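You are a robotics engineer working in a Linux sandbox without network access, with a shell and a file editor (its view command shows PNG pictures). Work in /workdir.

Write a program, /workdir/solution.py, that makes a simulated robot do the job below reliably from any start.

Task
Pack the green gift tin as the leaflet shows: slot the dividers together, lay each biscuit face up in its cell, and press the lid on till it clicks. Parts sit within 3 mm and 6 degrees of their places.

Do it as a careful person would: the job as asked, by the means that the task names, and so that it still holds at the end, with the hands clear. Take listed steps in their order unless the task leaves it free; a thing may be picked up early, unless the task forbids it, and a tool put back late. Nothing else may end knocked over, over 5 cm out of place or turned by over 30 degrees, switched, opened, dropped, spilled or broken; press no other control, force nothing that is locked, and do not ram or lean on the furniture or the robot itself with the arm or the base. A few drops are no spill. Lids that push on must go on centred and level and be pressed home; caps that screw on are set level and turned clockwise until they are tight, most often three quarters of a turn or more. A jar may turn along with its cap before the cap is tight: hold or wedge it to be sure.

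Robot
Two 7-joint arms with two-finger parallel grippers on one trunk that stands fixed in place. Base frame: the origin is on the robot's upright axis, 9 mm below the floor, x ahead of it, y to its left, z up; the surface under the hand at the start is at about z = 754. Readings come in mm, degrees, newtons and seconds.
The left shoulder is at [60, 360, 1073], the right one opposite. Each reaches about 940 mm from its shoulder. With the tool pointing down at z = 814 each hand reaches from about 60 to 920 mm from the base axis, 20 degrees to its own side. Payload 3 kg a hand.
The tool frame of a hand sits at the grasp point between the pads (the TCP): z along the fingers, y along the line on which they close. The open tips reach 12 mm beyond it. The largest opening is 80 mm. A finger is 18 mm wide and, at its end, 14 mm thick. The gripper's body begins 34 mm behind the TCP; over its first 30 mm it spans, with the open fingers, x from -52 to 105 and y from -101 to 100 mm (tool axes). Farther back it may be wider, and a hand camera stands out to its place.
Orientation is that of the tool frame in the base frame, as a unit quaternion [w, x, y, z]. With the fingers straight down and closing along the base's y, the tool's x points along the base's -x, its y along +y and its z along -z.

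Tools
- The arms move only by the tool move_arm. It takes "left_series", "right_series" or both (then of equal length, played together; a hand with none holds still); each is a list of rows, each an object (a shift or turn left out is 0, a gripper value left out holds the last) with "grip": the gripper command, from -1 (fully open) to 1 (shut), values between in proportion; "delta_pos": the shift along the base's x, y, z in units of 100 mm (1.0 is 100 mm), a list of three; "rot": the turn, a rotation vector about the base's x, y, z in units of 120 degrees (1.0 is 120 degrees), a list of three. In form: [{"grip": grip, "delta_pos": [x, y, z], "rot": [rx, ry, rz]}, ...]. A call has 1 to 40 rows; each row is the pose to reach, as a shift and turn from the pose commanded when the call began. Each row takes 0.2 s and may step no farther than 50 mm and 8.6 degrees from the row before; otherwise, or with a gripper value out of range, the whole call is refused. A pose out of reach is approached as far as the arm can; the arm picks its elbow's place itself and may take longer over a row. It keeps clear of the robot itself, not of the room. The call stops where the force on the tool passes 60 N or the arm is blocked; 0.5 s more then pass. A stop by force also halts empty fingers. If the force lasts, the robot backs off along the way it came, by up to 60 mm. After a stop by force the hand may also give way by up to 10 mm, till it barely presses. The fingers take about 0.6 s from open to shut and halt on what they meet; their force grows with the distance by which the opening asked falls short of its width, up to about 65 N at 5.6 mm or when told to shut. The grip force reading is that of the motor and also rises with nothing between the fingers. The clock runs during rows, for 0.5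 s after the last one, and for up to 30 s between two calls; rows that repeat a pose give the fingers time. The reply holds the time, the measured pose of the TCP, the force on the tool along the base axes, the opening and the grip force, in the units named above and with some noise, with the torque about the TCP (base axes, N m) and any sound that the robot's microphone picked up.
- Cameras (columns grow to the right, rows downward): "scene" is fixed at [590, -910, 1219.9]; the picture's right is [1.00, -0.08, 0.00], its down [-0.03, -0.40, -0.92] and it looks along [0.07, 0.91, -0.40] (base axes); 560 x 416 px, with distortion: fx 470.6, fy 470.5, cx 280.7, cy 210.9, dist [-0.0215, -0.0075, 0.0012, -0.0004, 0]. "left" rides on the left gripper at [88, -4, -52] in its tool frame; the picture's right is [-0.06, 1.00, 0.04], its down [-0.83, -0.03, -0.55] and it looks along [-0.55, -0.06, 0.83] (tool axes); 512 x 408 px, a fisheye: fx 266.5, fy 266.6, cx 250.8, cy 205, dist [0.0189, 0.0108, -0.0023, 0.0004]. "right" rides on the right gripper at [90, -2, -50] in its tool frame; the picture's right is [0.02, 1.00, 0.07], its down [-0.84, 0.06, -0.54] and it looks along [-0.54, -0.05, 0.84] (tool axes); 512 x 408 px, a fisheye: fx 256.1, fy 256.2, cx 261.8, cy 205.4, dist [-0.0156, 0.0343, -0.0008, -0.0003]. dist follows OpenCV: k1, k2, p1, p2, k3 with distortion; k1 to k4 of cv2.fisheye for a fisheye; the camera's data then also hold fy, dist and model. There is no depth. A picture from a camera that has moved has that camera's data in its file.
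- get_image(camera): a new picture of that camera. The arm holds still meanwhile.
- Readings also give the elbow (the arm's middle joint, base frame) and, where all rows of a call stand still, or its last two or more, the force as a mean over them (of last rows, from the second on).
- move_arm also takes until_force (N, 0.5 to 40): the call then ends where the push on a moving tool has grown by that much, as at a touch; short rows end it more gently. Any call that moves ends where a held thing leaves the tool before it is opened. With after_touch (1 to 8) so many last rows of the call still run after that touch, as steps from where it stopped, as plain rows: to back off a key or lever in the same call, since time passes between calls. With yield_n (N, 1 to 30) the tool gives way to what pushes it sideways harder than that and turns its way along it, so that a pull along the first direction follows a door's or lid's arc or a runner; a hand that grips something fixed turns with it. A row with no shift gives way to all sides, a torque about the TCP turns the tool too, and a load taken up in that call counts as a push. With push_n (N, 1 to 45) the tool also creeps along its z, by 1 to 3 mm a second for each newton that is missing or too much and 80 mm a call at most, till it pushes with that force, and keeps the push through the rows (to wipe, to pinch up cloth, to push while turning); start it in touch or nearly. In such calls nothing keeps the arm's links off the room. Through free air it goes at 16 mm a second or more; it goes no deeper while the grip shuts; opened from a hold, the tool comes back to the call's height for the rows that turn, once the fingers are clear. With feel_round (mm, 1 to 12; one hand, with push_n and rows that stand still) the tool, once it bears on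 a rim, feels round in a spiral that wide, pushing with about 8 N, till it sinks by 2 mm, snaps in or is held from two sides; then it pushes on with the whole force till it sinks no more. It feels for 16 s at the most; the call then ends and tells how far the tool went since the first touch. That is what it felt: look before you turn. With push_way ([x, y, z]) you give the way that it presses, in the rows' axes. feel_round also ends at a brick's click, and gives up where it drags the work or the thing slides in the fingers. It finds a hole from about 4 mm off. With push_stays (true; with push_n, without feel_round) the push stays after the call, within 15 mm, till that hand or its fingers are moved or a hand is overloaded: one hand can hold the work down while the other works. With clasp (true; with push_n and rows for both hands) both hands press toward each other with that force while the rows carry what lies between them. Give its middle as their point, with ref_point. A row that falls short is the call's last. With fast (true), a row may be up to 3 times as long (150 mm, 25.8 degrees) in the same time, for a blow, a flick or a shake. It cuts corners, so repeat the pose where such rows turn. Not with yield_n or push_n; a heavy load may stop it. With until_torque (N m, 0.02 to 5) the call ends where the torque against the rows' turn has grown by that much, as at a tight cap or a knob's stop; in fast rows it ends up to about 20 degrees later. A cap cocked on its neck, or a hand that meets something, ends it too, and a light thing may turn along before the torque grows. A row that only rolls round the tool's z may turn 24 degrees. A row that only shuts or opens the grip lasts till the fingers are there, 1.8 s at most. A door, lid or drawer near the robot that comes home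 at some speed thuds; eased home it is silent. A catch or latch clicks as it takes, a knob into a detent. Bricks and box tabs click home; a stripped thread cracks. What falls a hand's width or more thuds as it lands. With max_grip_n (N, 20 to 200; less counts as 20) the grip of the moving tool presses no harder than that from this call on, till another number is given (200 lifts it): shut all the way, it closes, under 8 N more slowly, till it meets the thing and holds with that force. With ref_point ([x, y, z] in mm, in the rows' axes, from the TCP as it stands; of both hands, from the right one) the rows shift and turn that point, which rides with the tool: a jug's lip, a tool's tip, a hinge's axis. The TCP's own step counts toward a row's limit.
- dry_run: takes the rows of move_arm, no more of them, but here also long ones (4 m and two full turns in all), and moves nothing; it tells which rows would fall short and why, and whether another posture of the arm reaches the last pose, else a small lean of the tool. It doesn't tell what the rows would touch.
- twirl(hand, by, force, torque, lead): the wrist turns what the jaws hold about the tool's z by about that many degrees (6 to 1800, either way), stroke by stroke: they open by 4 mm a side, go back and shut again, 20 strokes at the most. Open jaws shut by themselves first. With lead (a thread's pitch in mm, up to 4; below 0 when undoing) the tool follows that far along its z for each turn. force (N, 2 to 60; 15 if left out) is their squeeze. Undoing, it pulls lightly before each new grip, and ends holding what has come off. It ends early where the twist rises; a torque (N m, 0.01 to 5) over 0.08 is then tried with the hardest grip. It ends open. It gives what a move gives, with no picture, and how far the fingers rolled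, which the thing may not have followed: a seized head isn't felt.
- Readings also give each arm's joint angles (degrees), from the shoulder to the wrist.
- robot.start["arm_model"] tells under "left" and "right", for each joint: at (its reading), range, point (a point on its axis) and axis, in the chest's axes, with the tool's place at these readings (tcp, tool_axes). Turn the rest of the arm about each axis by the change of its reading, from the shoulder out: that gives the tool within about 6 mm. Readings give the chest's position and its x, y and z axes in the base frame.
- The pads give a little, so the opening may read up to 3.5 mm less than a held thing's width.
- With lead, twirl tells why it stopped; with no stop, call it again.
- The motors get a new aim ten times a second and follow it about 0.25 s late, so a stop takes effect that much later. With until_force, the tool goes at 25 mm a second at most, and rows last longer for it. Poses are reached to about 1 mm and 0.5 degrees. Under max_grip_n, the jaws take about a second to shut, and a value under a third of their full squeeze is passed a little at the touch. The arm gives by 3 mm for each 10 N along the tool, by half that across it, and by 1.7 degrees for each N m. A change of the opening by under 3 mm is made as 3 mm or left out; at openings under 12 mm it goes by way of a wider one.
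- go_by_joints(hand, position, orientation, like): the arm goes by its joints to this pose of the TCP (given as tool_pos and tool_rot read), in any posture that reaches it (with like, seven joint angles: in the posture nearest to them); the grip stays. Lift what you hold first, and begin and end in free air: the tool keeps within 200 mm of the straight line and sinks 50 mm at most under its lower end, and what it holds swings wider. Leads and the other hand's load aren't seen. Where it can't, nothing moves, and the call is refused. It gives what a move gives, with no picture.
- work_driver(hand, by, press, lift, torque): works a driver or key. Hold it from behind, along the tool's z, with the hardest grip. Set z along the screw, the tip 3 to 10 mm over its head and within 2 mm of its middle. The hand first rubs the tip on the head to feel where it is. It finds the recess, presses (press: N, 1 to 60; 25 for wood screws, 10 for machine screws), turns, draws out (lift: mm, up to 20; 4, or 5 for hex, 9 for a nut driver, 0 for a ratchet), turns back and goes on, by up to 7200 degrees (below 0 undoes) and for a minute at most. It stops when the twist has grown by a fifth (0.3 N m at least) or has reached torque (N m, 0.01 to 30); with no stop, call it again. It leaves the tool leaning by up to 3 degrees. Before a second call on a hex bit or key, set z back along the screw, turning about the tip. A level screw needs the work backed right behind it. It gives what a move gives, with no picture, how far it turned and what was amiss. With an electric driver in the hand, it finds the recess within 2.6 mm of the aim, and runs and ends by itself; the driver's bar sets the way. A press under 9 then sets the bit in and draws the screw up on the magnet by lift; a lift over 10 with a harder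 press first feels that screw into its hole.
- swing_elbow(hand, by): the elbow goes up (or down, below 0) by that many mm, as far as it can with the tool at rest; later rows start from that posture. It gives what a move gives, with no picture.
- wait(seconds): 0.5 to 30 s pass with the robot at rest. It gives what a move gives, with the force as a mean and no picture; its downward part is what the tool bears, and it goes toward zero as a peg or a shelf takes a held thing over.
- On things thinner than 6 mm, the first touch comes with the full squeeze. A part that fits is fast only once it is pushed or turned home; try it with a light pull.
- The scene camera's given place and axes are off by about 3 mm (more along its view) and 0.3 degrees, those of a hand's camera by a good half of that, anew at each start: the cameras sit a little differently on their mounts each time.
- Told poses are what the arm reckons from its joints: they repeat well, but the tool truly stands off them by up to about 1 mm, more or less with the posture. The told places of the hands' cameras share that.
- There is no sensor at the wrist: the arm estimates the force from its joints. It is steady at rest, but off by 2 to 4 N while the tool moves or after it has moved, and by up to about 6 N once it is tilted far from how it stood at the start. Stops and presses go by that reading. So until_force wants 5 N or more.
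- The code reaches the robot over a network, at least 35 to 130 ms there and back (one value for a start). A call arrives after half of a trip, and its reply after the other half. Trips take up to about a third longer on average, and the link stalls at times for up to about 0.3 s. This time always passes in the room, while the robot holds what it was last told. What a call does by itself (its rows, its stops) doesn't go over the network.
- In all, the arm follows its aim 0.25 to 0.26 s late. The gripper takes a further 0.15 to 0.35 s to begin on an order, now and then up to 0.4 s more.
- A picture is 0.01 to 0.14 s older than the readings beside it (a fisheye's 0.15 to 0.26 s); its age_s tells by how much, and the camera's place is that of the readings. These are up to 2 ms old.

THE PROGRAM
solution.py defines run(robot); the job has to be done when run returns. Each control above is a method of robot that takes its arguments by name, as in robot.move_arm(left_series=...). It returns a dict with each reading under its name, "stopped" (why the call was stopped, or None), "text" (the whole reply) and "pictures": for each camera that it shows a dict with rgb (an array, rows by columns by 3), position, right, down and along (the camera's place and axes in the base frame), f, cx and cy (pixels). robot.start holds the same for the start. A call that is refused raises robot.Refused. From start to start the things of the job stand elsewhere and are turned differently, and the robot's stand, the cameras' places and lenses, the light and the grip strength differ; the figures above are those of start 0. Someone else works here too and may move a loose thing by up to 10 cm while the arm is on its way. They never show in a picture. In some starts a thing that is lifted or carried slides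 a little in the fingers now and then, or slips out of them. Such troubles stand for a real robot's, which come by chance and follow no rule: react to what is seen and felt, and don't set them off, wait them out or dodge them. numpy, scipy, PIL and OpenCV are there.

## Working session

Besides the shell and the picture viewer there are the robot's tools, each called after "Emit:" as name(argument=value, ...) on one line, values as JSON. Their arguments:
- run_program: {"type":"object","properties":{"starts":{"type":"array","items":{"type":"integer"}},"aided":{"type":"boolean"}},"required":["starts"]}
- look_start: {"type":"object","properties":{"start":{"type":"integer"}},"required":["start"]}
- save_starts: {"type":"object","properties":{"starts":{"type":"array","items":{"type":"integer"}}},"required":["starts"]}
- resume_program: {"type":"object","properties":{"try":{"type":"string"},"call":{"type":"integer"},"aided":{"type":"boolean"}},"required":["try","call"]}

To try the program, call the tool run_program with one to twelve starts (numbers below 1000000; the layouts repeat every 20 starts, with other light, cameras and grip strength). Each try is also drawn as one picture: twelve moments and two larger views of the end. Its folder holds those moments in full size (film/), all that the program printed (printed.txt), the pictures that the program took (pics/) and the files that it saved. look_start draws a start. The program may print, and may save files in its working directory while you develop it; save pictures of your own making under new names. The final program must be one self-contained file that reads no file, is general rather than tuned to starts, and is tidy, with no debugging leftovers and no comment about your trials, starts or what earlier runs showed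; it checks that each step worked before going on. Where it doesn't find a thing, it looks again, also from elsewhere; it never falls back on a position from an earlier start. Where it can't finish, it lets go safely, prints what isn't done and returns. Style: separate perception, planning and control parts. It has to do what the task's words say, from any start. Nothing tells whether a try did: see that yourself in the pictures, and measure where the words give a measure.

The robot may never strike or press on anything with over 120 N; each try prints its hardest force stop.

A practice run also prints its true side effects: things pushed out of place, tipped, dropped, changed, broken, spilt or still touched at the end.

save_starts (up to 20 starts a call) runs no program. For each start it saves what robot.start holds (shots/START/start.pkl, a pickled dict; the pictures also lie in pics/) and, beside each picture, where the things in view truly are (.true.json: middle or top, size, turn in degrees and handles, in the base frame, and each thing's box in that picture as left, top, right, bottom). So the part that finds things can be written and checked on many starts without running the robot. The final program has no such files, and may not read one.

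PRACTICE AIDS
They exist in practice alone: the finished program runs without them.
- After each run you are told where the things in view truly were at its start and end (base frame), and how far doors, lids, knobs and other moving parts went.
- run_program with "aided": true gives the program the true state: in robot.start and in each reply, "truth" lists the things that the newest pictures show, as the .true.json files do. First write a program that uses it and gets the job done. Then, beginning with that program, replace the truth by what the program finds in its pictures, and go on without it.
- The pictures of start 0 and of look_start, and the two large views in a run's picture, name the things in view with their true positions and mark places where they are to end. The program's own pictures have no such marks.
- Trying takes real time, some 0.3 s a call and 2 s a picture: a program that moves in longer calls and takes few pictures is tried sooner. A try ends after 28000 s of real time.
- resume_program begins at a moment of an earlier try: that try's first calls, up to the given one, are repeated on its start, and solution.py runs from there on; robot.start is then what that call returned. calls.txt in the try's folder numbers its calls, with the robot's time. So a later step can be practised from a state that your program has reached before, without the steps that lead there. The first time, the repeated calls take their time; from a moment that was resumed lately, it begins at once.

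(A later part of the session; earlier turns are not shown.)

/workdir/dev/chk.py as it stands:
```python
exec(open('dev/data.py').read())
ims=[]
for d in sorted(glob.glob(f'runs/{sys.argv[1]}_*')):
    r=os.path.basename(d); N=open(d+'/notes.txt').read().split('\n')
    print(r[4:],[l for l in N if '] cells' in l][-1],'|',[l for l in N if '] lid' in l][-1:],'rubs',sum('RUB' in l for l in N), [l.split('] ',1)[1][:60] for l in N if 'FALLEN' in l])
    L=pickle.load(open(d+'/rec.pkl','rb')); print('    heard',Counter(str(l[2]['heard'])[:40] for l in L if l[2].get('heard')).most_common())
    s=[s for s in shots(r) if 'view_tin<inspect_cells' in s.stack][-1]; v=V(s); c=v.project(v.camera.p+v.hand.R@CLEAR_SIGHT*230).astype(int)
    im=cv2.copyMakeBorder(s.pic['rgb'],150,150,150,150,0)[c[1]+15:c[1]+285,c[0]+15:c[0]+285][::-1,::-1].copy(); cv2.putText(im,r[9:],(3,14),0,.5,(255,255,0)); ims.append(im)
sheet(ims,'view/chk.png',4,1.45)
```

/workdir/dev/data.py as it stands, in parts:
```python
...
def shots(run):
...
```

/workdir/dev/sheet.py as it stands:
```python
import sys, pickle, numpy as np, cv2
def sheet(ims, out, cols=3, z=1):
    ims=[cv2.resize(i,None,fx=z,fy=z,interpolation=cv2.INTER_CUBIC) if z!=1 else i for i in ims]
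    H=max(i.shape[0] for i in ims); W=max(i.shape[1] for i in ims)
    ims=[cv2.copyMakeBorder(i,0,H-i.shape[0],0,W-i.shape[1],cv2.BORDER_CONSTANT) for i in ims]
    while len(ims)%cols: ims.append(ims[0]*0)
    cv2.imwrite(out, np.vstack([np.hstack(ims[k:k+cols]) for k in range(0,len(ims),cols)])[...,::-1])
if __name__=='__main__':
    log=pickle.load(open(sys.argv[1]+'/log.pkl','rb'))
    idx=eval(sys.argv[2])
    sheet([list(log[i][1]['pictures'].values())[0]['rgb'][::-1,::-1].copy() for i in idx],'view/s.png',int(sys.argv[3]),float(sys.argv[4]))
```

View /workdir/view/chk.png

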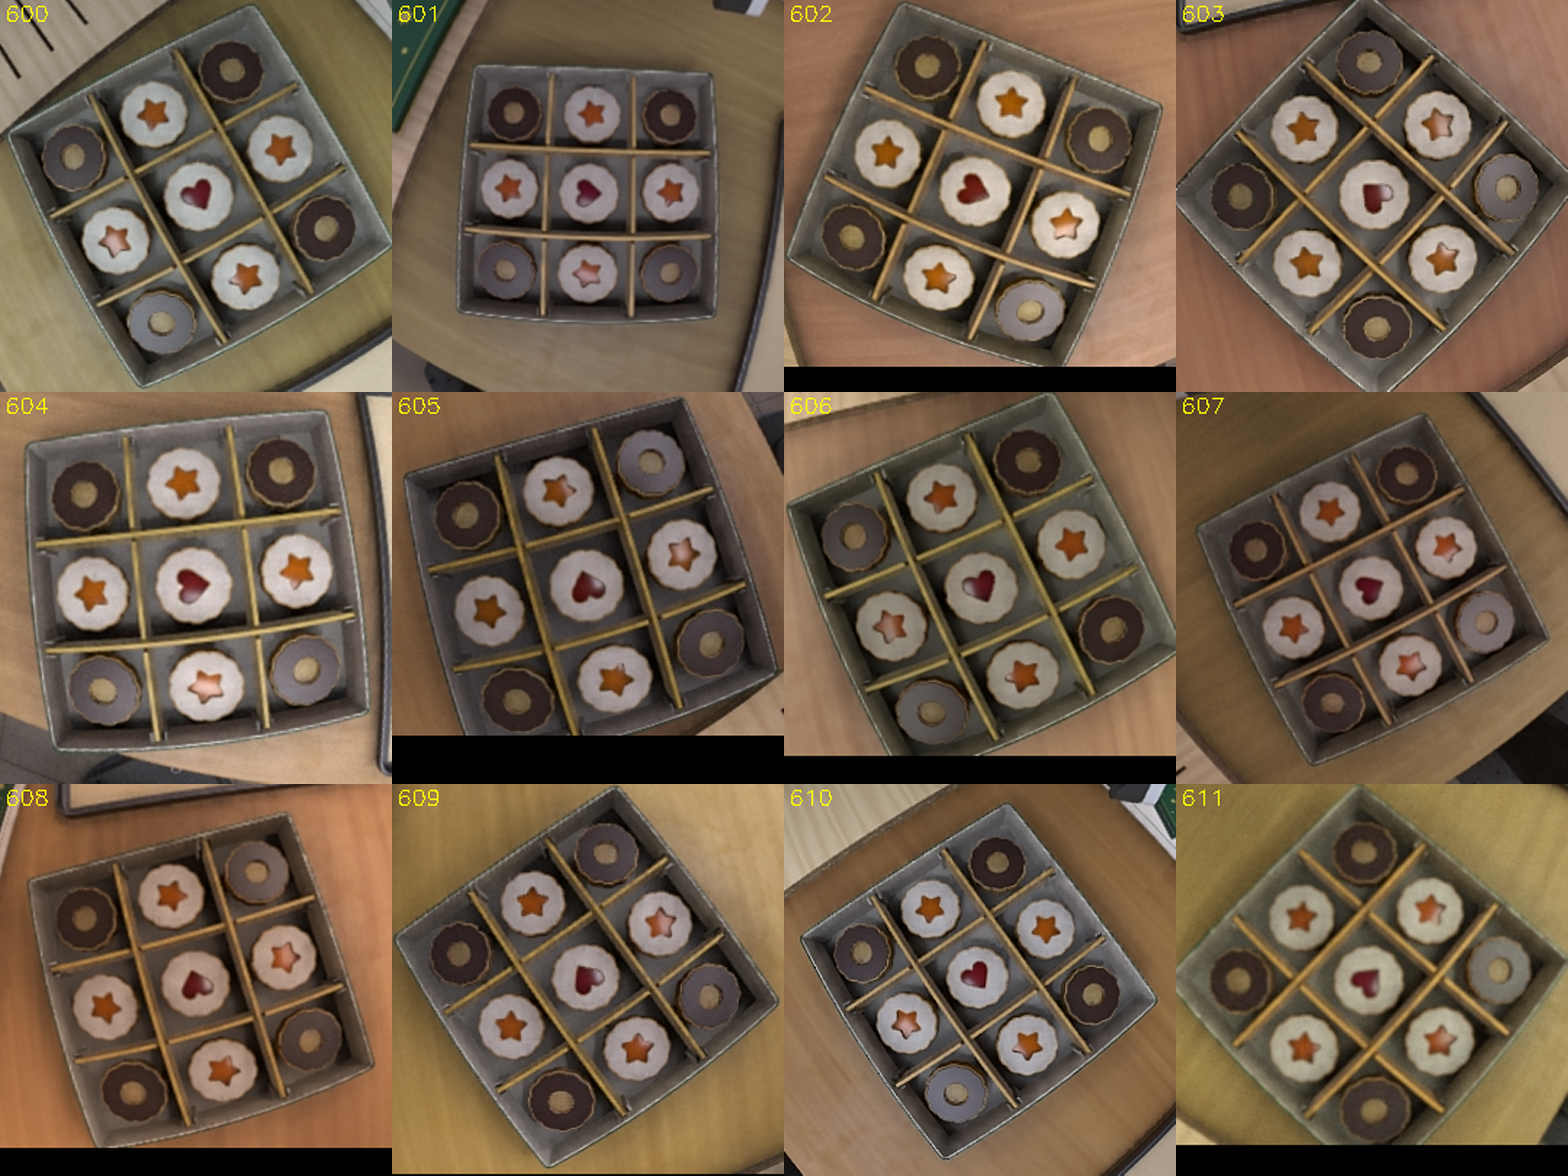

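Emit:
run_program(starts=[612,613,614,615,616,617,618,619,624,637,645,660])

```text
start 612: the program ran to its end; ended at 646 s after 397 calls; force stops 0; side effects: none; picture: runs/052_start612/film.png
truly, at the start (base frame, mm): green gift tin middle [698.0, 232.0, 756.0], turned -101.0 degrees; card divider middle [441.0, 521.0, 757.0], turned 88.0 degrees; card divider middle [472.0, 519.0, 757.0], turned 88.0 degrees; card divider middle [504.0, 518.0, 757.0], turned 88.0 degrees; card divider middle [535.0, 517.0, 757.0], turned 88.0 degrees; chocolate sandwich biscuit middle [594.0, -53.0, 748.0], turned -111.0 degrees; chocolate sandwich biscuit middle [564.0, -153.0, 748.0], turned 99.0 degrees; chocolate sandwich biscuit middle [668.0, -226.0, 748.0], turned 59.0 degrees; chocolate sandwich biscuit middle [762.0, -121.0, 748.0], turned -16.0 degrees; apricot sandwich biscuit middle [597.0, -198.0, 748.0], turned 151.0 degrees; apricot sandwich biscuit middle [740.0, -38.0, 748.0], turned 77.0 degrees; apricot sandwich biscuit middle [679.0, -152.0, 748.0], turned 173.0 degrees; apricot sandwich biscuit middle [744.0, -209.0, 748.0], turned -156.0 degrees; raspberry sandwich biscuit middle [653.0, -61.0, 748.0], turned 80.0 degrees; gift tin lid middle [660.0, 513.0, 767.0], turned 88.0 degrees; divider board middle [591.0, 515.0, 743.0], turned -92.0 degrees
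truly, at the end (base frame, mm): green gift tin middle [635.0, 198.0, 756.0], turned -101.0 degrees; gift tin lid middle [635.0, 198.0, 782.0], turned 79.0 degrees; gift tin leaflet middle [968.0, 209.0, 873.0], turned -79.0 degrees; divider board middle [591.0, 515.0, 743.0], turned -92.0 degrees; small baking tray middle [669.0, -128.0, 743.0], turned -89.0 degrees
The tin is packed and its lid has clicked shut.

start 613: the program ran to its end; ended at 538 s after 359 calls; force stops 0; side effects: none; picture: runs/052_start613/film.png
truly, at the start (base frame, mm): green gift tin middle [601.0, -67.0, 756.0], turned 168.0 degrees; card divider middle [492.0, 257.0, 757.0], turned 93.0 degrees; card divider middle [526.0, 259.0, 757.0], turned 93.0 degrees; card divider middle [560.0, 260.0, 757.0], turned 93.0 degrees; card divider middle [594.0, 262.0, 757.0], turned 93.0 degrees; chocolate sandwich biscuit middle [618.0, -286.0, 748.0], turned -113.0 degrees; chocolate sandwich biscuit middle [497.0, -338.0, 748.0], turned -77.0 degrees; chocolate sandwich biscuit middle [627.0, -376.0, 748.0], turned -165.0 degrees; chocolate sandwich biscuit middle [669.0, -420.0, 748.0], turned -86.0 degrees; apricot sandwich biscuit middle [465.0, -403.0, 747.0], turned -124.0 degrees; apricot sandwich biscuit middle [552.0, -255.0, 747.0], turned 31.0 degrees; apricot sandwich biscuit middle [702.0, -311.0, 747.0], turned -102.0 degrees; apricot sandwich biscuit middle [623.0, -471.0, 747.0], turned 89.0 degrees; raspberry sandwich biscuit middle [545.0, -441.0, 747.0], turned 140.0 degrees; gift tin lid middle [762.0, 342.0, 766.0], turned 176.0 degrees; small baking tray middle [592.0, -373.0, 742.0], turned -112.0 degrees
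truly, at the end (base frame, mm): green gift tin middle [601.0, -67.0, 756.0], turned 168.0 degrees; gift tin lid middle [601.0, -67.0, 785.0], turned 167.0 degrees; small baking tray middle [592.0, -373.0, 742.0], turned -112.0 degrees; gift tin leaflet middle [939.0, -129.0, 864.0], turned -85.0 degrees; divider board middle [654.0, 265.0, 743.0], turned -87.0 degrees
The tin is packed and its lid has clicked shut.

start 614: the program ran to its end; ended at 417 s after 245 calls; force stops 0; side effects: none; picture: runs/052_start614/film.png
truly, at the start (base frame, mm): green gift tin middle [722.0, 47.0, 766.0], turned -93.0 degrees; card divider middle [566.0, 403.0, 767.0], turned 75.0 degrees; card divider middle [600.0, 394.0, 767.0], turned 75.0 degrees; card divider middle [635.0, 385.0, 767.0], turned 75.0 degrees; card divider middle [669.0, 375.0, 767.0], turned 75.0 degrees; chocolate sandwich biscuit middle [562.0, -194.0, 757.0], turned -86.0 degrees; chocolate sandwich biscuit middle [532.0, -348.0, 757.0], turned -177.0 degrees; chocolate sandwich biscuit middle [728.0, -179.0, 757.0], turned -175.0 degrees; chocolate sandwich biscuit middle [618.0, -278.0, 757.0], turned -107.0 degrees; apricot sandwich biscuit middle [591.0, -382.0, 756.0], turned -2.0 degrees; apricot sandwich biscuit middle [639.0, -210.0, 756.0], turned -77.0 degrees; apricot sandwich biscuit middle [521.0, -272.0, 756.0], turned 65.0 degrees; apricot sandwich biscuit middle [696.0, -404.0, 756.0], turned 16.0 degrees; raspberry sandwich biscuit middle [727.0, -290.0, 756.0], turned -9.0 degrees; gift tin lid middle [806.0, 338.0, 779.0], turned 75.0 degrees; small baking tray middle [629.0, -283.0, 750.0], turned -98.0 degrees
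truly, at the end (base frame, mm): green gift tin middle [723.0, 48.0, 766.0], turned -94.0 degrees; card divider middle [721.0, 14.0, 766.0], turned -4.0 degrees; card divider middle [725.0, 83.0, 766.0], turned -4.0 degrees; card divider middle [689.0, 51.0, 766.0], turned 86.0 degrees; card divider middle [757.0, 46.0, 766.0], turned 86.0 degrees; chocolate sandwich biscuit middle [614.0, -117.0, 762.0], turned -84.0 degrees; chocolate sandwich biscuit middle [532.0, -348.0, 757.0], turned -177.0 degrees; chocolate sandwich biscuit middle [728.0, -179.0, 757.0], turned -175.0 degrees; chocolate sandwich biscuit middle [618.0, -278.0, 757.0], turned -107.0 degrees; apricot sandwich biscuit middle [591.0, -382.0, 756.0], turned -2.0 degrees; apricot sandwich biscuit middle [639.0, -210.0, 756.0], turned -77.0 degrees; apricot sandwich biscuit middle [521.0, -272.0, 756.0], turned 65.0 degrees; apricot sandwich biscuit middle [696.0, -404.0, 756.0], turned 16.0 degrees; raspberry sandwich biscuit middle [727.0, -290.0, 756.0], turned -9.0 degrees; gift tin lid middle [806.0, 338.0, 779.0], turned 75.0 degrees; small baking tray middle [629.0, -283.0, 750.0], turned -98.0 degrees
Could not lay the chocolate biscuit in cell (1, 1): it left the fingers.
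Could not lay the chocolate biscuit in cell (1, 1): the fingers met something on their way down.
Could not lay the chocolate biscuit in cell (1, 1): the fingers met something on their way down.
Could not lay the chocolate biscuit in cell (1, 1): the fingers met something on their way down.
Not done: lay the chocolate biscuit in cell (1, 1); lay the chocolate biscuit in cell (1, -1); lay the chocolate biscuit in cell (-1, 1); lay the chocolate biscuit in cell (-1, -1); lay the apricot biscuit in cell (1, 0); lay the apricot biscuit in cell (0, 1); lay the apricot biscuit in cell (0, -1); lay the apricot biscuit in cell (-1, 0); lay the raspberry biscuit in cell (0, 0); set the lid on; press the lid home.

start 615: the program ran to its end; ended at 536 s after 364 calls; force stops 0; side effects: none; picture: runs/052_start615/film.png
truly, at the start (base frame, mm): green gift tin middle [641.0, -51.0, 772.0], turned -92.0 degrees; card divider middle [452.0, 229.0, 774.0], turned 89.0 degrees; card divider middle [487.0, 229.0, 774.0], turned 89.0 degrees; card divider middle [521.0, 228.0, 774.0], turned 89.0 degrees; card divider middle [556.0, 227.0, 774.0], turned 89.0 degrees; chocolate sandwich biscuit middle [480.0, -262.0, 764.0], turned -157.0 degrees; chocolate sandwich biscuit middle [501.0, -321.0, 764.0], turned 89.0 degrees; chocolate sandwich biscuit middle [592.0, -401.0, 764.0], turned 18.0 degrees; chocolate sandwich biscuit middle [651.0, -345.0, 764.0], turned -34.0 degrees; apricot sandwich biscuit middle [484.0, -396.0, 763.0], turned -180.0 degrees; apricot sandwich biscuit middle [587.0, -243.0, 763.0], turned 164.0 degrees; apricot sandwich biscuit middle [573.0, -326.0, 763.0], turned -114.0 degrees; apricot sandwich biscuit middle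 [651.0, -437.0, 763.0], turned -118.0 degrees; raspberry sandwich biscuit middle [686.0, -266.0, 763.0], turned -60.0 degrees; gift tin lid middle [721.0, 293.0, 784.0], turned 148.0 degrees; divider board middle [618.0, 226.0, 759.0], turned -91.0 degrees
truly, at the end (base frame, mm): green gift tin middle [634.0, -54.0, 772.0], turned -91.0 degrees; gift tin lid middle [634.0, -54.0, 802.0], turned 89.0 degrees; gift tin leaflet middle [937.0, -91.0, 887.0], turned -91.0 degrees; small baking tray middle [578.0, -339.0, 757.0], turned -93.0 degrees; divider board middle [618.0, 226.0, 759.0], turned -91.0 degrees
The tin is packed and its lid has clicked shut.

start 616: the program ran to its end; ended at 567 s after 367 calls; force stops 0; side effects: none; picture: runs/052_start616/film.png
truly, at the start (base frame, mm): green gift tin middle [622.0, 94.0, 756.0], turned 143.0 degrees; card divider middle [535.0, 459.0, 757.0], turned 74.0 degrees; card divider middle [564.0, 450.0, 757.0], turned 74.0 degrees; card divider middle [594.0, 441.0, 757.0], turned 74.0 degrees; card divider middle [624.0, 433.0, 757.0], turned 74.0 degrees; chocolate sandwich biscuit middle [703.0, -285.0, 749.0], turned -112.0 degrees; chocolate sandwich biscuit middle [538.0, -313.0, 749.0], turned 87.0 degrees; chocolate sandwich biscuit middle [610.0, -136.0, 749.0], turned -138.0 degrees; chocolate sandwich biscuit middle [701.0, -198.0, 749.0], turned 19.0 degrees; apricot sandwich biscuit middle [529.0, -233.0, 749.0], turned 133.0 degrees; apricot sandwich biscuit middle [613.0, -306.0, 749.0], turned 50.0 degrees; apricot sandwich biscuit middle [619.0, -211.0, 749.0], turned 143.0 degrees; apricot sandwich biscuit middle [728.0, -147.0, 749.0], turned 132.0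 degrees; raspberry sandwich biscuit middle [547.0, -139.0, 749.0], turned -169.0 degrees; gift tin lid middle [843.0, 398.0, 765.0], turned 51.0 degrees; small baking tray middle [631.0, -212.0, 744.0], turned -87.0 degrees
truly, at the end (base frame, mm): green gift tin middle [624.0, 96.0, 756.0], turned 143.0 degrees; gift tin lid middle [624.0, 96.0, 783.0], turned 54.0 degrees; gift tin leaflet middle [937.0, 25.0, 875.0], turned -94.0 degrees; small baking tray middle [631.0, -212.0, 744.0], turned -87.0 degrees; divider board middle [677.0, 417.0, 744.0], turned -106.0 degrees
The tin is packed and its lid has clicked shut.

start 617: the program ran to its end; ended at 630 s after 399 calls; force stops 0; side effects: none; picture: runs/052_start617/film.png
truly, at the start (base frame, mm): green gift tin middle [714.0, 161.0, 772.0], turned -89.0 degrees; card divider middle [466.0, 421.0, 773.0], turned 87.0 degrees; card divider middle [498.0, 420.0, 773.0], turned 87.0 degrees; card divider middle [531.0, 418.0, 773.0], turned 88.0 degrees; card divider middle [563.0, 417.0, 773.0], turned 87.0 degrees; chocolate sandwich biscuit middle [707.0, -111.0, 765.0], turned 13.0 degrees; chocolate sandwich biscuit middle [528.0, -127.0, 765.0], turned -137.0 degrees; chocolate sandwich biscuit middle [638.0, -241.0, 765.0], turned -73.0 degrees; chocolate sandwich biscuit middle [712.0, -198.0, 765.0], turned -60.0 degrees; apricot sandwich biscuit middle [541.0, -221.0, 764.0], turned -25.0 degrees; apricot sandwich biscuit middle [629.0, -68.0, 764.0], turned 179.0 degrees; apricot sandwich biscuit middle [615.0, -140.0, 764.0], turned 22.0 degrees; apricot sandwich biscuit middle [704.0, -45.0, 764.0], turned -56.0 degrees; raspberry sandwich biscuit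 middle [528.0, -39.0, 764.0], turned -14.0 degrees; gift tin lid middle [717.0, 480.0, 783.0], turned 117.0 degrees; divider board middle [622.0, 415.0, 759.0], turned -93.0 degrees
truly, at the end (base frame, mm): green gift tin middle [686.0, 144.0, 772.0], turned -89.0 degrees; gift tin lid middle [686.0, 144.0, 800.0], turned 91.0 degrees; gift tin leaflet middle [968.0, 190.0, 885.0], turned -92.0 degrees; divider board middle [622.0, 415.0, 759.0], turned -93.0 degrees; small baking tray middle [630.0, -134.0, 759.0], turned -87.0 degrees
Could not lay the apricot biscuit in cell (0, 1): it has moved.
The tin is packed and its lid has clicked shut.

start 618: the program ran to its end; ended at 780 s after 533 calls; force stops 0; side effects: none; picture: runs/052_start618/film.png
truly, at the start (base frame, mm): green gift tin middle [747.0, -183.0, 775.0], turned -89.0 degrees; card divider middle [583.0, 196.0, 776.0], turned 75.0 degrees; card divider middle [617.0, 186.0, 776.0], turned 75.0 degrees; card divider middle [651.0, 177.0, 776.0], turned 75.0 degrees; card divider middle [685.0, 168.0, 776.0], turned 75.0 degrees; chocolate sandwich biscuit middle [605.0, -366.0, 767.0], turned -161.0 degrees; chocolate sandwich biscuit middle [758.0, -371.0, 767.0], turned 82.0 degrees; chocolate sandwich biscuit middle [659.0, -539.0, 767.0], turned -169.0 degrees; chocolate sandwich biscuit middle [770.0, -463.0, 767.0], turned -68.0 degrees; apricot sandwich biscuit middle [571.0, -454.0, 766.0], turned 21.0 degrees; apricot sandwich biscuit middle [680.0, -373.0, 766.0], turned -144.0 degrees; apricot sandwich biscuit middle [688.0, -466.0, 766.0], turned 124.0 degrees; apricot sandwich biscuit middle [750.0, -531.0, 766.0], turned 104.0 degrees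; raspberry sandwich biscuit middle [584.0, -532.0, 766.0], turned 48.0 degrees; gift tin lid middle [861.0, 212.0, 786.0], turned 48.0 degrees; small baking tray middle [679.0, -458.0, 760.0], turned -90.0 degrees
truly, at the end (base frame, mm): green gift tin middle [646.0, -128.0, 775.0], turned -88.0 degrees; gift tin lid middle [646.0, -128.0, 805.0], turned 2.0 degrees; divider board middle [745.0, 152.0, 761.0], turned -105.0 degrees; gift tin leaflet middle [1009.0, -182.0, 889.0], turned -99.0 degrees; small baking tray middle [679.0, -458.0, 760.0], turned -90.0 degrees
Could not press the lid home: it doesn't click shut.
The tin is packed and its lid has clicked shut.

start 619: the program ran to its end; ended at 562 s after 369 calls; force stops 0; side effects: none; picture: runs/052_start619/film.png
truly, at the start (base frame, mm): green gift tin middle [738.0, -37.0, 758.0], turned 85.0 degrees; card divider middle [517.0, 186.0, 759.0], turned 96.0 degrees; card divider middle [549.0, 189.0, 759.0], turned 96.0 degrees; card divider middle [581.0, 192.0, 759.0], turned 96.0 degrees; card divider middle [612.0, 195.0, 759.0], turned 96.0 degrees; chocolate sandwich biscuit middle [600.0, -275.0, 751.0], turned -176.0 degrees; chocolate sandwich biscuit middle [559.0, -350.0, 751.0], turned 36.0 degrees; chocolate sandwich biscuit middle [650.0, -452.0, 751.0], turned -168.0 degrees; chocolate sandwich biscuit middle [719.0, -381.0, 751.0], turned -85.0 degrees; apricot sandwich biscuit middle [562.0, -443.0, 750.0], turned 126.0 degrees; apricot sandwich biscuit middle [692.0, -299.0, 750.0], turned 154.0 degrees; apricot sandwich biscuit middle [641.0, -371.0, 750.0], turned 130.0 degrees; apricot sandwich biscuit middle [730.0, -491.0, 750.0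], turned 56.0 degrees; raspberry sandwich biscuit middle [762.0, -300.0, 750.0], turned 41.0 degrees; gift tin lid middle [756.0, 274.0, 769.0], turned -48.0 degrees; divider board middle [669.0, 200.0, 746.0], turned -84.0 degrees
truly, at the end (base frame, mm): green gift tin middle [710.0, -39.0, 758.0], turned 86.0 degrees; gift tin lid middle [710.0, -39.0, 785.0], turned -94.0 degrees; gift tin leaflet middle [968.0, -116.0, 863.0], turned -83.0 degrees; divider board middle [668.0, 200.0, 746.0], turned -84.0 degrees; small baking tray middle [665.0, -382.0, 745.0], turned -98.0 degrees
The tin is packed and its lid has clicked shut.

start 624: the program ran to its end; ended at 665 s after 398 calls; force stops 0; side effects: none; picture: runs/052_start624/film.png
truly, at the start (base frame, mm): green gift tin middle [758.0, 178.0, 762.0], turned 26.0 degrees; card divider middle [568.0, 475.0, 763.0], turned 94.0 degrees; card divider middle [602.0, 478.0, 763.0], turned 94.0 degrees; card divider middle [637.0, 480.0, 763.0], turned 94.0 degrees; card divider middle [671.0, 483.0, 763.0], turned 94.0 degrees; chocolate sandwich biscuit middle [666.0, -89.0, 753.0], turned 24.0 degrees; chocolate sandwich biscuit middle [715.0, -136.0, 753.0], turned -87.0 degrees; chocolate sandwich biscuit middle [810.0, -191.0, 753.0], turned -66.0 degrees; chocolate sandwich biscuit middle [864.0, -110.0, 753.0], turned 16.0 degrees; apricot sandwich biscuit middle [707.0, -229.0, 753.0], turned -150.0 degrees; apricot sandwich biscuit middle [846.0, 9.0, 753.0], turned 87.0 degrees; apricot sandwich biscuit middle [790.0, -105.0, 753.0], turned -54.0 degrees; apricot sandwich biscuit middle [910.0, -157.0, 753.0], turned 3.0 degrees; raspberry sandwich biscuit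 middle [744.0, -64.0, 753.0], turned 116.0 degrees; gift tin lid middle [819.0, 586.0, 773.0], turned -7.0 degrees; small baking tray middle [784.0, -125.0, 747.0], turned -69.0 degrees
truly, at the end (base frame, mm): green gift tin middle [687.0, 140.0, 762.0], turned 26.0 degrees; gift tin lid middle [687.0, 140.0, 792.0], turned -64.0 degrees; small baking tray middle [784.0, -125.0, 747.0], turned -69.0 degrees; gift tin leaflet middle [1072.0, 168.0, 871.0], turned -84.0 degrees; divider board middle [733.0, 488.0, 749.0], turned -86.0 degrees
The tin is packed and its lid has clicked shut.

start 637: the program ran to its end; ended at 597 s after 389 calls; force stops 0; side effects: none; picture: runs/052_start637/film.png
truly, at the start (base frame, mm): green gift tin middle [714.0, 161.0, 772.0], turned -89.0 degrees; card divider middle [466.0, 421.0, 773.0], turned 87.0 degrees; card divider middle [498.0, 420.0, 773.0], turned 87.0 degrees; card divider middle [531.0, 418.0, 773.0], turned 88.0 degrees; card divider middle [563.0, 417.0, 773.0], turned 87.0 degrees; chocolate sandwich biscuit middle [707.0, -111.0, 765.0], turned 13.0 degrees; chocolate sandwich biscuit middle [528.0, -127.0, 765.0], turned -137.0 degrees; chocolate sandwich biscuit middle [638.0, -241.0, 765.0], turned -73.0 degrees; chocolate sandwich biscuit middle [712.0, -198.0, 765.0], turned -60.0 degrees; apricot sandwich biscuit middle [541.0, -221.0, 764.0], turned -25.0 degrees; apricot sandwich biscuit middle [629.0, -68.0, 764.0], turned 179.0 degrees; apricot sandwich biscuit middle [615.0, -140.0, 764.0], turned 22.0 degrees; apricot sandwich biscuit middle [704.0, -45.0, 764.0], turned -56.0 degrees; raspberry sandwich biscuit middle [528.0, -39.0, 764.0], turned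 -14.0 degrees; gift tin lid middle [717.0, 480.0, 783.0], turned 117.0 degrees; divider board middle [622.0, 415.0, 759.0], turned -93.0 degrees
truly, at the end (base frame, mm): green gift tin middle [681.0, 143.0, 772.0], turned -90.0 degrees; gift tin lid middle [681.0, 143.0, 800.0], turned 90.0 degrees; gift tin leaflet middle [968.0, 190.0, 885.0], turned -92.0 degrees; divider board middle [621.0, 415.0, 759.0], turned -93.0 degrees; small baking tray middle [631.0, -134.0, 759.0], turned -88.0 degrees
The tin is packed and its lid has clicked shut.

start 645: the program ran to its end; ended at 595 s after 380 calls; force stops 0; side effects: none; picture: runs/052_start645/film.png
truly, at the start (base frame, mm): green gift tin middle [780.0, -52.0, 762.0], turned 83.0 degrees; card divider middle [613.0, 234.0, 763.0], turned -84.0 degrees; card divider middle [648.0, 238.0, 763.0], turned 96.0 degrees; card divider middle [683.0, 242.0, 763.0], turned 96.0 degrees; card divider middle [717.0, 246.0, 763.0], turned 96.0 degrees; chocolate sandwich biscuit middle [677.0, -332.0, 753.0], turned -128.0 degrees; chocolate sandwich biscuit middle [582.0, -415.0, 753.0], turned -21.0 degrees; chocolate sandwich biscuit middle [650.0, -519.0, 753.0], turned 124.0 degrees; chocolate sandwich biscuit middle [790.0, -333.0, 753.0], turned -167.0 degrees; apricot sandwich biscuit middle [574.0, -494.0, 752.0], turned 165.0 degrees; apricot sandwich biscuit middle [617.0, -349.0, 752.0], turned 140.0 degrees; apricot sandwich biscuit middle [667.0, -446.0, 752.0], turned -124.0 degrees; apricot sandwich biscuit middle [760.0, -512.0, 752.0], turned -108.0 degrees; raspberry sandwich biscuit middle [749.0, -443.0, 752.0], turned -101.0 degrees; gift tin lid middle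 [904.0, 331.0, 772.0], turned 154.0 degrees; small baking tray middle [683.0, -432.0, 746.0], turned -97.0 degrees
truly, at the end (base frame, mm): green gift tin middle [719.0, -24.0, 762.0], turned 82.0 degrees; gift tin lid middle [719.0, -24.0, 792.0], turned 173.0 degrees; gift tin leaflet middle [1022.0, -137.0, 879.0], turned -92.0 degrees; divider board middle [780.0, 253.0, 748.0], turned -84.0 degrees; small baking tray middle [683.0, -433.0, 746.0], turned -97.0 degrees; cocoa ring biscuit middle [730.0, 87.0, 527.0], turned -80.0 degrees; marble tree stand middle [775.0, -49.0, 576.0], turned -71.0 degrees
Could not lay the apricot biscuit in cell (0, 1): it has moved.
The tin is packed and its lid has clicked shut.

start 660: the program ran to its end; ended at 855 s after 460 calls; force stops 0; side effects: none; picture: runs/052_start660/film.png
truly, at the start (base frame, mm): green gift tin middle [783.0, 23.0, 774.0], turned -88.0 degrees; card divider middle [614.0, 252.0, 775.0], turned 103.0 degrees; card divider middle [646.0, 259.0, 775.0], turned 103.0 degrees; card divider middle [679.0, 267.0, 775.0], turned 103.0 degrees; card divider middle [711.0, 274.0, 775.0], turned 103.0 degrees; chocolate sandwich biscuit middle [641.0, -197.0, 766.0], turned 61.0 degrees; chocolate sandwich biscuit middle [638.0, -264.0, 766.0], turned -69.0 degrees; chocolate sandwich biscuit middle [714.0, -372.0, 766.0], turned 116.0 degrees; chocolate sandwich biscuit middle [813.0, -310.0, 766.0], turned 54.0 degrees; apricot sandwich biscuit middle [634.0, -359.0, 766.0], turned 69.0 degrees; apricot sandwich biscuit middle [723.0, -189.0, 766.0], turned 69.0 degrees; apricot sandwich biscuit middle [701.0, -294.0, 766.0], turned -163.0 degrees; apricot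 sandwich biscuit middle [826.0, -386.0, 766.0], turned -161.0 degrees; raspberry sandwich biscuit middle [816.0, -182.0, 766.0], turned -39.0 degrees; gift tin lid middle [844.0, 407.0, 783.0], turned 151.0 degrees; small baking tray middle [724.0, -285.0, 760.0], turned -90.0 degrees
truly, at the end (base frame, mm): green gift tin middle [743.0, 26.0, 774.0], turned -88.0 degrees; gift tin lid middle [743.0, 26.0, 802.0], turned 92.0 degrees; divider board middle [768.0, 288.0, 761.0], turned -77.0 degrees; gift tin leaflet middle [1069.0, -35.0, 883.0], turned -78.0 degrees; small baking tray middle [724.0, -285.0, 760.0], turned -90.0 degrees
Could not lay the apricot biscuit in cell (0, -1): it left the fingers.
The tin is packed and its lid has clicked shut.
```

```bash
cd /workdir && python3 dev/chk.py 052 | grep -v "heard \[('snap', 1)\]" | cut -c1-190; echo; awk -F'[][]' '$2>=180' runs/052_start614/notes.txt | cut -c1-260; echo;  grep -E "\] (lid|press|STEP (set|press))" runs/052_start618/notes.txt | tail -26 | cut -c1-220; grep "\] tin" runs/052_start618/notes.txt; grep -A12 "left the tool" runs/052_start660/notes.txt | cut -c1-220
python3 - <<'E'
exec(open('dev/data.py').read())
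S=[s for s in shots('052_start614') if 'approach_b' in s.stack]; print([s.i for s in S])
sheet([s.pic['rgb'][::-1,::-1].copy() for s in S[2:6]],'view/s.png',2,1.4)
E
```

```text
start612 [371] cells c0.6/2 c0.4/-2 c1.5/-0 c1.2/1 a1.5/-0 a1.5/1 a1.8/0 a1.3/-0 r2.1/1 | ['[397] lid [-0.78  0.39  2.89] -0.54 0.44 0.99'] rubs 0 []
start613 [333] cells c0.8/0 c0.7/1 c0.6/0 c0.7/-1 a0.9/0 a0.3/-0 a0.4/-1 a0.2/-0 r0.9/0 | ['[359] lid [-1.05  0.57  2.94] -0.03 0.2 1.0'] rubs 0 []
start614 [232] cells | [] rubs 0 []
    heard []
start615 [338] cells c1.9/1 c0.4/-2 c1.0/1 c1.3/-4 a0.6/-0 a0.4/0 a0.7/0 a1.3/0 r0.6/0 | ['[364] lid [-0.37  0.4   2.27] 0.02 0.29 1.0'] rubs 0 []
start616 [338] cells c0.4/-1 c1.1/1 c0.7/-0 c1.5/-0 a0.4/-0 a0.7/-0 a1.0/-0 a1.2/-1 r1.0/1 | ['[367] lid [0.18 1.25 2.31] 0.18 0.13 1.0'] rubs 0 []
start617 [373] cells c0.5/2 c1.5/0 c1.5/-0 c2.2/3 a1.4/0 a1.9/-0 a0.2/-0 a1.4/0 r1.1/0 | ['[399] lid [ 0.78 -0.44  2.3 ] -0.28 0.41 0.97'] rubs 0 []
start618 [408] cells c0.6/-4 c2.2/1 c1.2/-2 c0.3/-2 a0.2/0 a0.6/0 a0.9/-1 a0.9/0 r1.0/1 | ['[533] lid [ 2.85 -3.32  2.91] 0.39 0.35 1.0'] rubs 2 []
start619 [342] cells c1.5/1 c0.6/0 c2.3/-0 c1.3/1 a0.9/-0 a0.8/0 a1.6/-0 a0.8/-0 r0.7/-0 | ['[369] lid [ 0.26 -0.82  2.62] -0.14 0.15 1.0'] rubs 0 []
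start624 [374] cells c0.3/-1 c0.3/1 c2.3/2 c0.9/-1 a1.1/-0 a0.4/-1 a0.9/-0 a0.2/-0 r0.3/-3 | ['[398] lid [-0.23 -0.25  2.86] 0.05 0.17 1.0'] rubs 0 []
start637 [365] cells c1.7/-1 c1.1/-1 c0.7/1 c1.6/1 a1.3/-0 a1.7/-0 a0.8/-0 a1.2/-1 r1.1/0 | ['[389] lid [-0.06 -0.17  2.98] 0.1 0.22 1.0'] rubs 1 []
start645 [357] cells c0.6/-0 c1.1/1 c0.7/0 c0.9/-1 a0.5/-0 a0.2/0 a0.3/-1 a0.9/-0 r0.6/0 | ['[380] lid [-0.89  0.38  2.57] 0.28 0.19 1.0'] rubs 0 []
start660 [436] cells c0.9/0 c1.3/1 c2.2/-1 c1.5/0 a0.2/-1 a0.1/0 a2.2/-0 a0.8/-0 r0.8/-0 | ['[460] lid [-0.48  0.39  3.39] -0.13 0.78 0.93'] rubs 0 []

[186] look_into (1, 1) None
[186] cells
[191] biscuits [('a', 696, -404, 17, 2), ('a', 590, -381, 17, 2), ('c', 727, -179, 19, 1), ('c', 615, -112, 24, 19), ('c', 617, -277, 18, 1), ('a', 638, -210, 18, 1), ('a', 520, -271, 18, 0), ('c', 531, -348, 18, 1), ('r', 726, -289, 18, 0)]
[198] !! <genexpr><_follow<lower<_lw<fetch_biscuit<lay_biscuit stopped in row 4 (left hand): the force on the tool changed by as much as was asked; the commanded pose now lies on the row's line, as far along as the tool got None []
[198] lower fetch_biscuit left [ 0.    0.38 -0.61] [ 0.3  -0.32 12.89] 0.01
[199] STEP lay the chocolate biscuit in cell (1, 1) False t 307.9
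[209] look_into (1, 1) None
[209] cells
[216] biscuits [('a', 695, -403, 19, 2), ('c', 727, -179, 19, 2), ('c', 617, -277, 20, 1), ('a', 590, -380, 20, 2), ('a', 638, -209, 20, 1), ('c', 615, -112, 25, 22), ('a', 520, -271, 19, 0), ('c', 531, -348, 19, 1), ('r', 726, -288, 19, 1)]
[223] !! <genexpr><_follow<lower<_lw<fetch_biscuit<lay_biscuit stopped in row 4 (left hand): the force on the tool changed by as much as was asked; the commanded pose now lies on the row's line, as far along as the tool got None []
[223] lower fetch_biscuit left [0.13 0.34 0.82] [ 0.03  0.44 12.42] 0.19
[224] STEP lay the chocolate biscuit in cell (1, 1) False t 364.2
[232] look_into (1, 1) None
[232] cells
[237] biscuits [('a', 695, -403, 19, 2), ('c', 727, -179, 19, 1), ('a', 590, -380, 19, 2), ('c', 615, -113, 25, 22), ('c', 617, -277, 19, 1), ('a', 638, -210, 18, 1), ('c', 531, -349, 18, 1), ('a', 520, -271, 19, 1), ('r', 726, -289, 18, 0)]
[244] !! <genexpr><_follow<lower<_lw<fetch_biscuit<lay_biscuit stopped in row 5 (left hand): the force on the tool changed by as much as was asked; the commanded pose now lies on the row's line, as far along as the tool got None []
[244] lower fetch_biscuit left [0.79 0.19 1.34] [ 0.69  0.49 11.24] -0.11
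[245] STEP lay the chocolate biscuit in cell (1, 1) False t 416.6
[245] cpu 40.43

[68] press [-0.29  0.17 -0.21] 42.9:0 39.8:1 35.7:1 32.6:1 28.7:1 25.8:0 22.5:2 19.3:2 16.2:3 12.1:3 8.5:2 5.8:4 2.0:3 -0.5:10 -0.2:25
[104] press [-0.19  0.02  0.52] 42.9:-1 39.5:-1 36.0:-1 32.0:-1 28.9:-1 25.9:-1 22.7:1 20.0:2 16.6:3 12.6:2 8.9:4 5.9:4 2.0:4 0.5:6 0.4:12 0.4:16
[141] press [-0.11 -0.75 -0.23] 42.8:-0 39.8:-1 36.0:-1 32.5:-1 29.4:-0 25.4:-1 22.8:-0 20.4:2 16.3:2 12.7:2 9.4:2 6.1:3 2.2:3 -0.2:4 -0.3:11 -0.3:15
[178] press [0.4  0.26 0.38] 43.3:0 39.7:0 35.9:-0 32.8:-0 29.4:0 26.0:0 23.2:3 20.9:4 16.5:3 12.5:2 9.6:2 5.8:2 2.1:2 0.4:5 0.4:10 0.3:16
[377] lid [216.96 337.12 -16.61] -43.89 6.83 0.99
[433] press [-0.14  0.76  6.23] 15.0:-2 12.0:-0 8.5:1 6.4:4 6.4:8 6.4:14 6.5:18 6.5:23 6.5:28 6.4:33 6.4:38 6.4:44 6.3:48 6.1:53
[434] STEP set the lid on True t 659.4
[439] lid [-3.31  0.35  8.17] 0.8 2.95 1.0
[454] press [ 1.38 -0.75 -0.51] 4.5:-1 1.6:-0 -0.8:2 -0.8:7 -0.9:11 -0.9:18 -1.0:23 -1.0:28 -1.0:33 -0.7:39 -0.8:43 -0.8:50 -0.8:54
[459] lid [-2.49 -0.27  7.98] 0.69 2.8 1.0
[474] press [ 3.08 -1.57  1.35] 4.8:-1 1.7:-1 1.0:3 0.9:8 0.8:14 0.7:18 0.7:24 0.6:28 0.6:34 0.5:38 0.4:44 0.5:48 0.4:55
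[479] lid [-1.57 -1.42  8.08] 0.43 2.84 1.0
[493] press [ 2.37 -2.04  0.9 ] 4.8:-1 1.6:-2 0.3:2 0.1:10 0.1:14 -0.1:22 -0.1:28 -0.2:34 -0.2:39 -0.2:45 -0.3:50 -0.3:55
[498] lid [ 0.16 -2.5   8.27] 0.34 2.81 1.0
[514] press [ 1.96 -1.62 -1.39] 5.0:-0 1.4:0 -0.3:3 -1.0:7 -2.0:11 -2.2:15 -2.4:22 -2.5:26 -2.7:32 -2.7:36 -2.8:42 -2.8:48 -2.9:52 -2.8:59
[519] lid [ 2.05 -3.18  4.21] 0.29 0.27 1.0
[528] press [ 0.74  1.1  -1.7 ] 4.2:1 0.5:1 -0.7:6 -0.9:10 -1.5:16 -1.9:22
[529] STEP press the lid home False t 773.3
[533] lid [ 2.85 -3.32  2.91] 0.39 0.35 1.0
[533] STEP press the lid home True t 779.7
[20] tin [ 746.47 -183.09  795.82] 1.3 1.0579 753.5 None
[329] !! <genexpr><_follow<move<travel<go<deliver_biscuit<lay_biscuit stopped in row 4 (right hand): the held thing left the tool; the commanded pose is now the measured one None []
[330] STEP lay the apricot biscuit in cell (0, -1) False t 590.9
[348] look_into (0, -1) None
[348] cells c0.8/1 c1.3/1 c2.1/-1 c1.5/-2 a0.2/-0 a0.1/0
[352] biscuits [('a', 824, -386, 20, 0), ('r', 814, -183, 20, 1), ('a', 633, -361, 20, 0)]
[358] lower fetch_biscuit right [-0.13  0.38  0.06] [0.27 0.38 0.26] -0.01
[359] cradle right over ask 1.98 7.6 lean 0.16
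[362] held apricot [ 0.28 -0.    1.87] [-0.    0.   -0.83] [0.61 0.28 0.17]
[364] lower deliver_biscuit right [ 0.21 -0.23 -0.56] [ 0.31 -0.03  0.14] 0.05
[374] look_into (-1, 1) [-1.9   0.23  0.  ] -0.48
[374] cells c1.1/2 c1.0/1 c1.9/-0 c1.7/-1 a0.3/-1 a0.2/-0 a2.1/-0
[374] STEP lay the apricot biscuit in cell (0, -1) True t 685.8
[380] lower fetch_biscuit right [ 0.05 -0.55 -0.11] [ 0.55 -0.55  0.39] -0.09
[170, 172, 194, 196, 219, 221, 240, 242]
```

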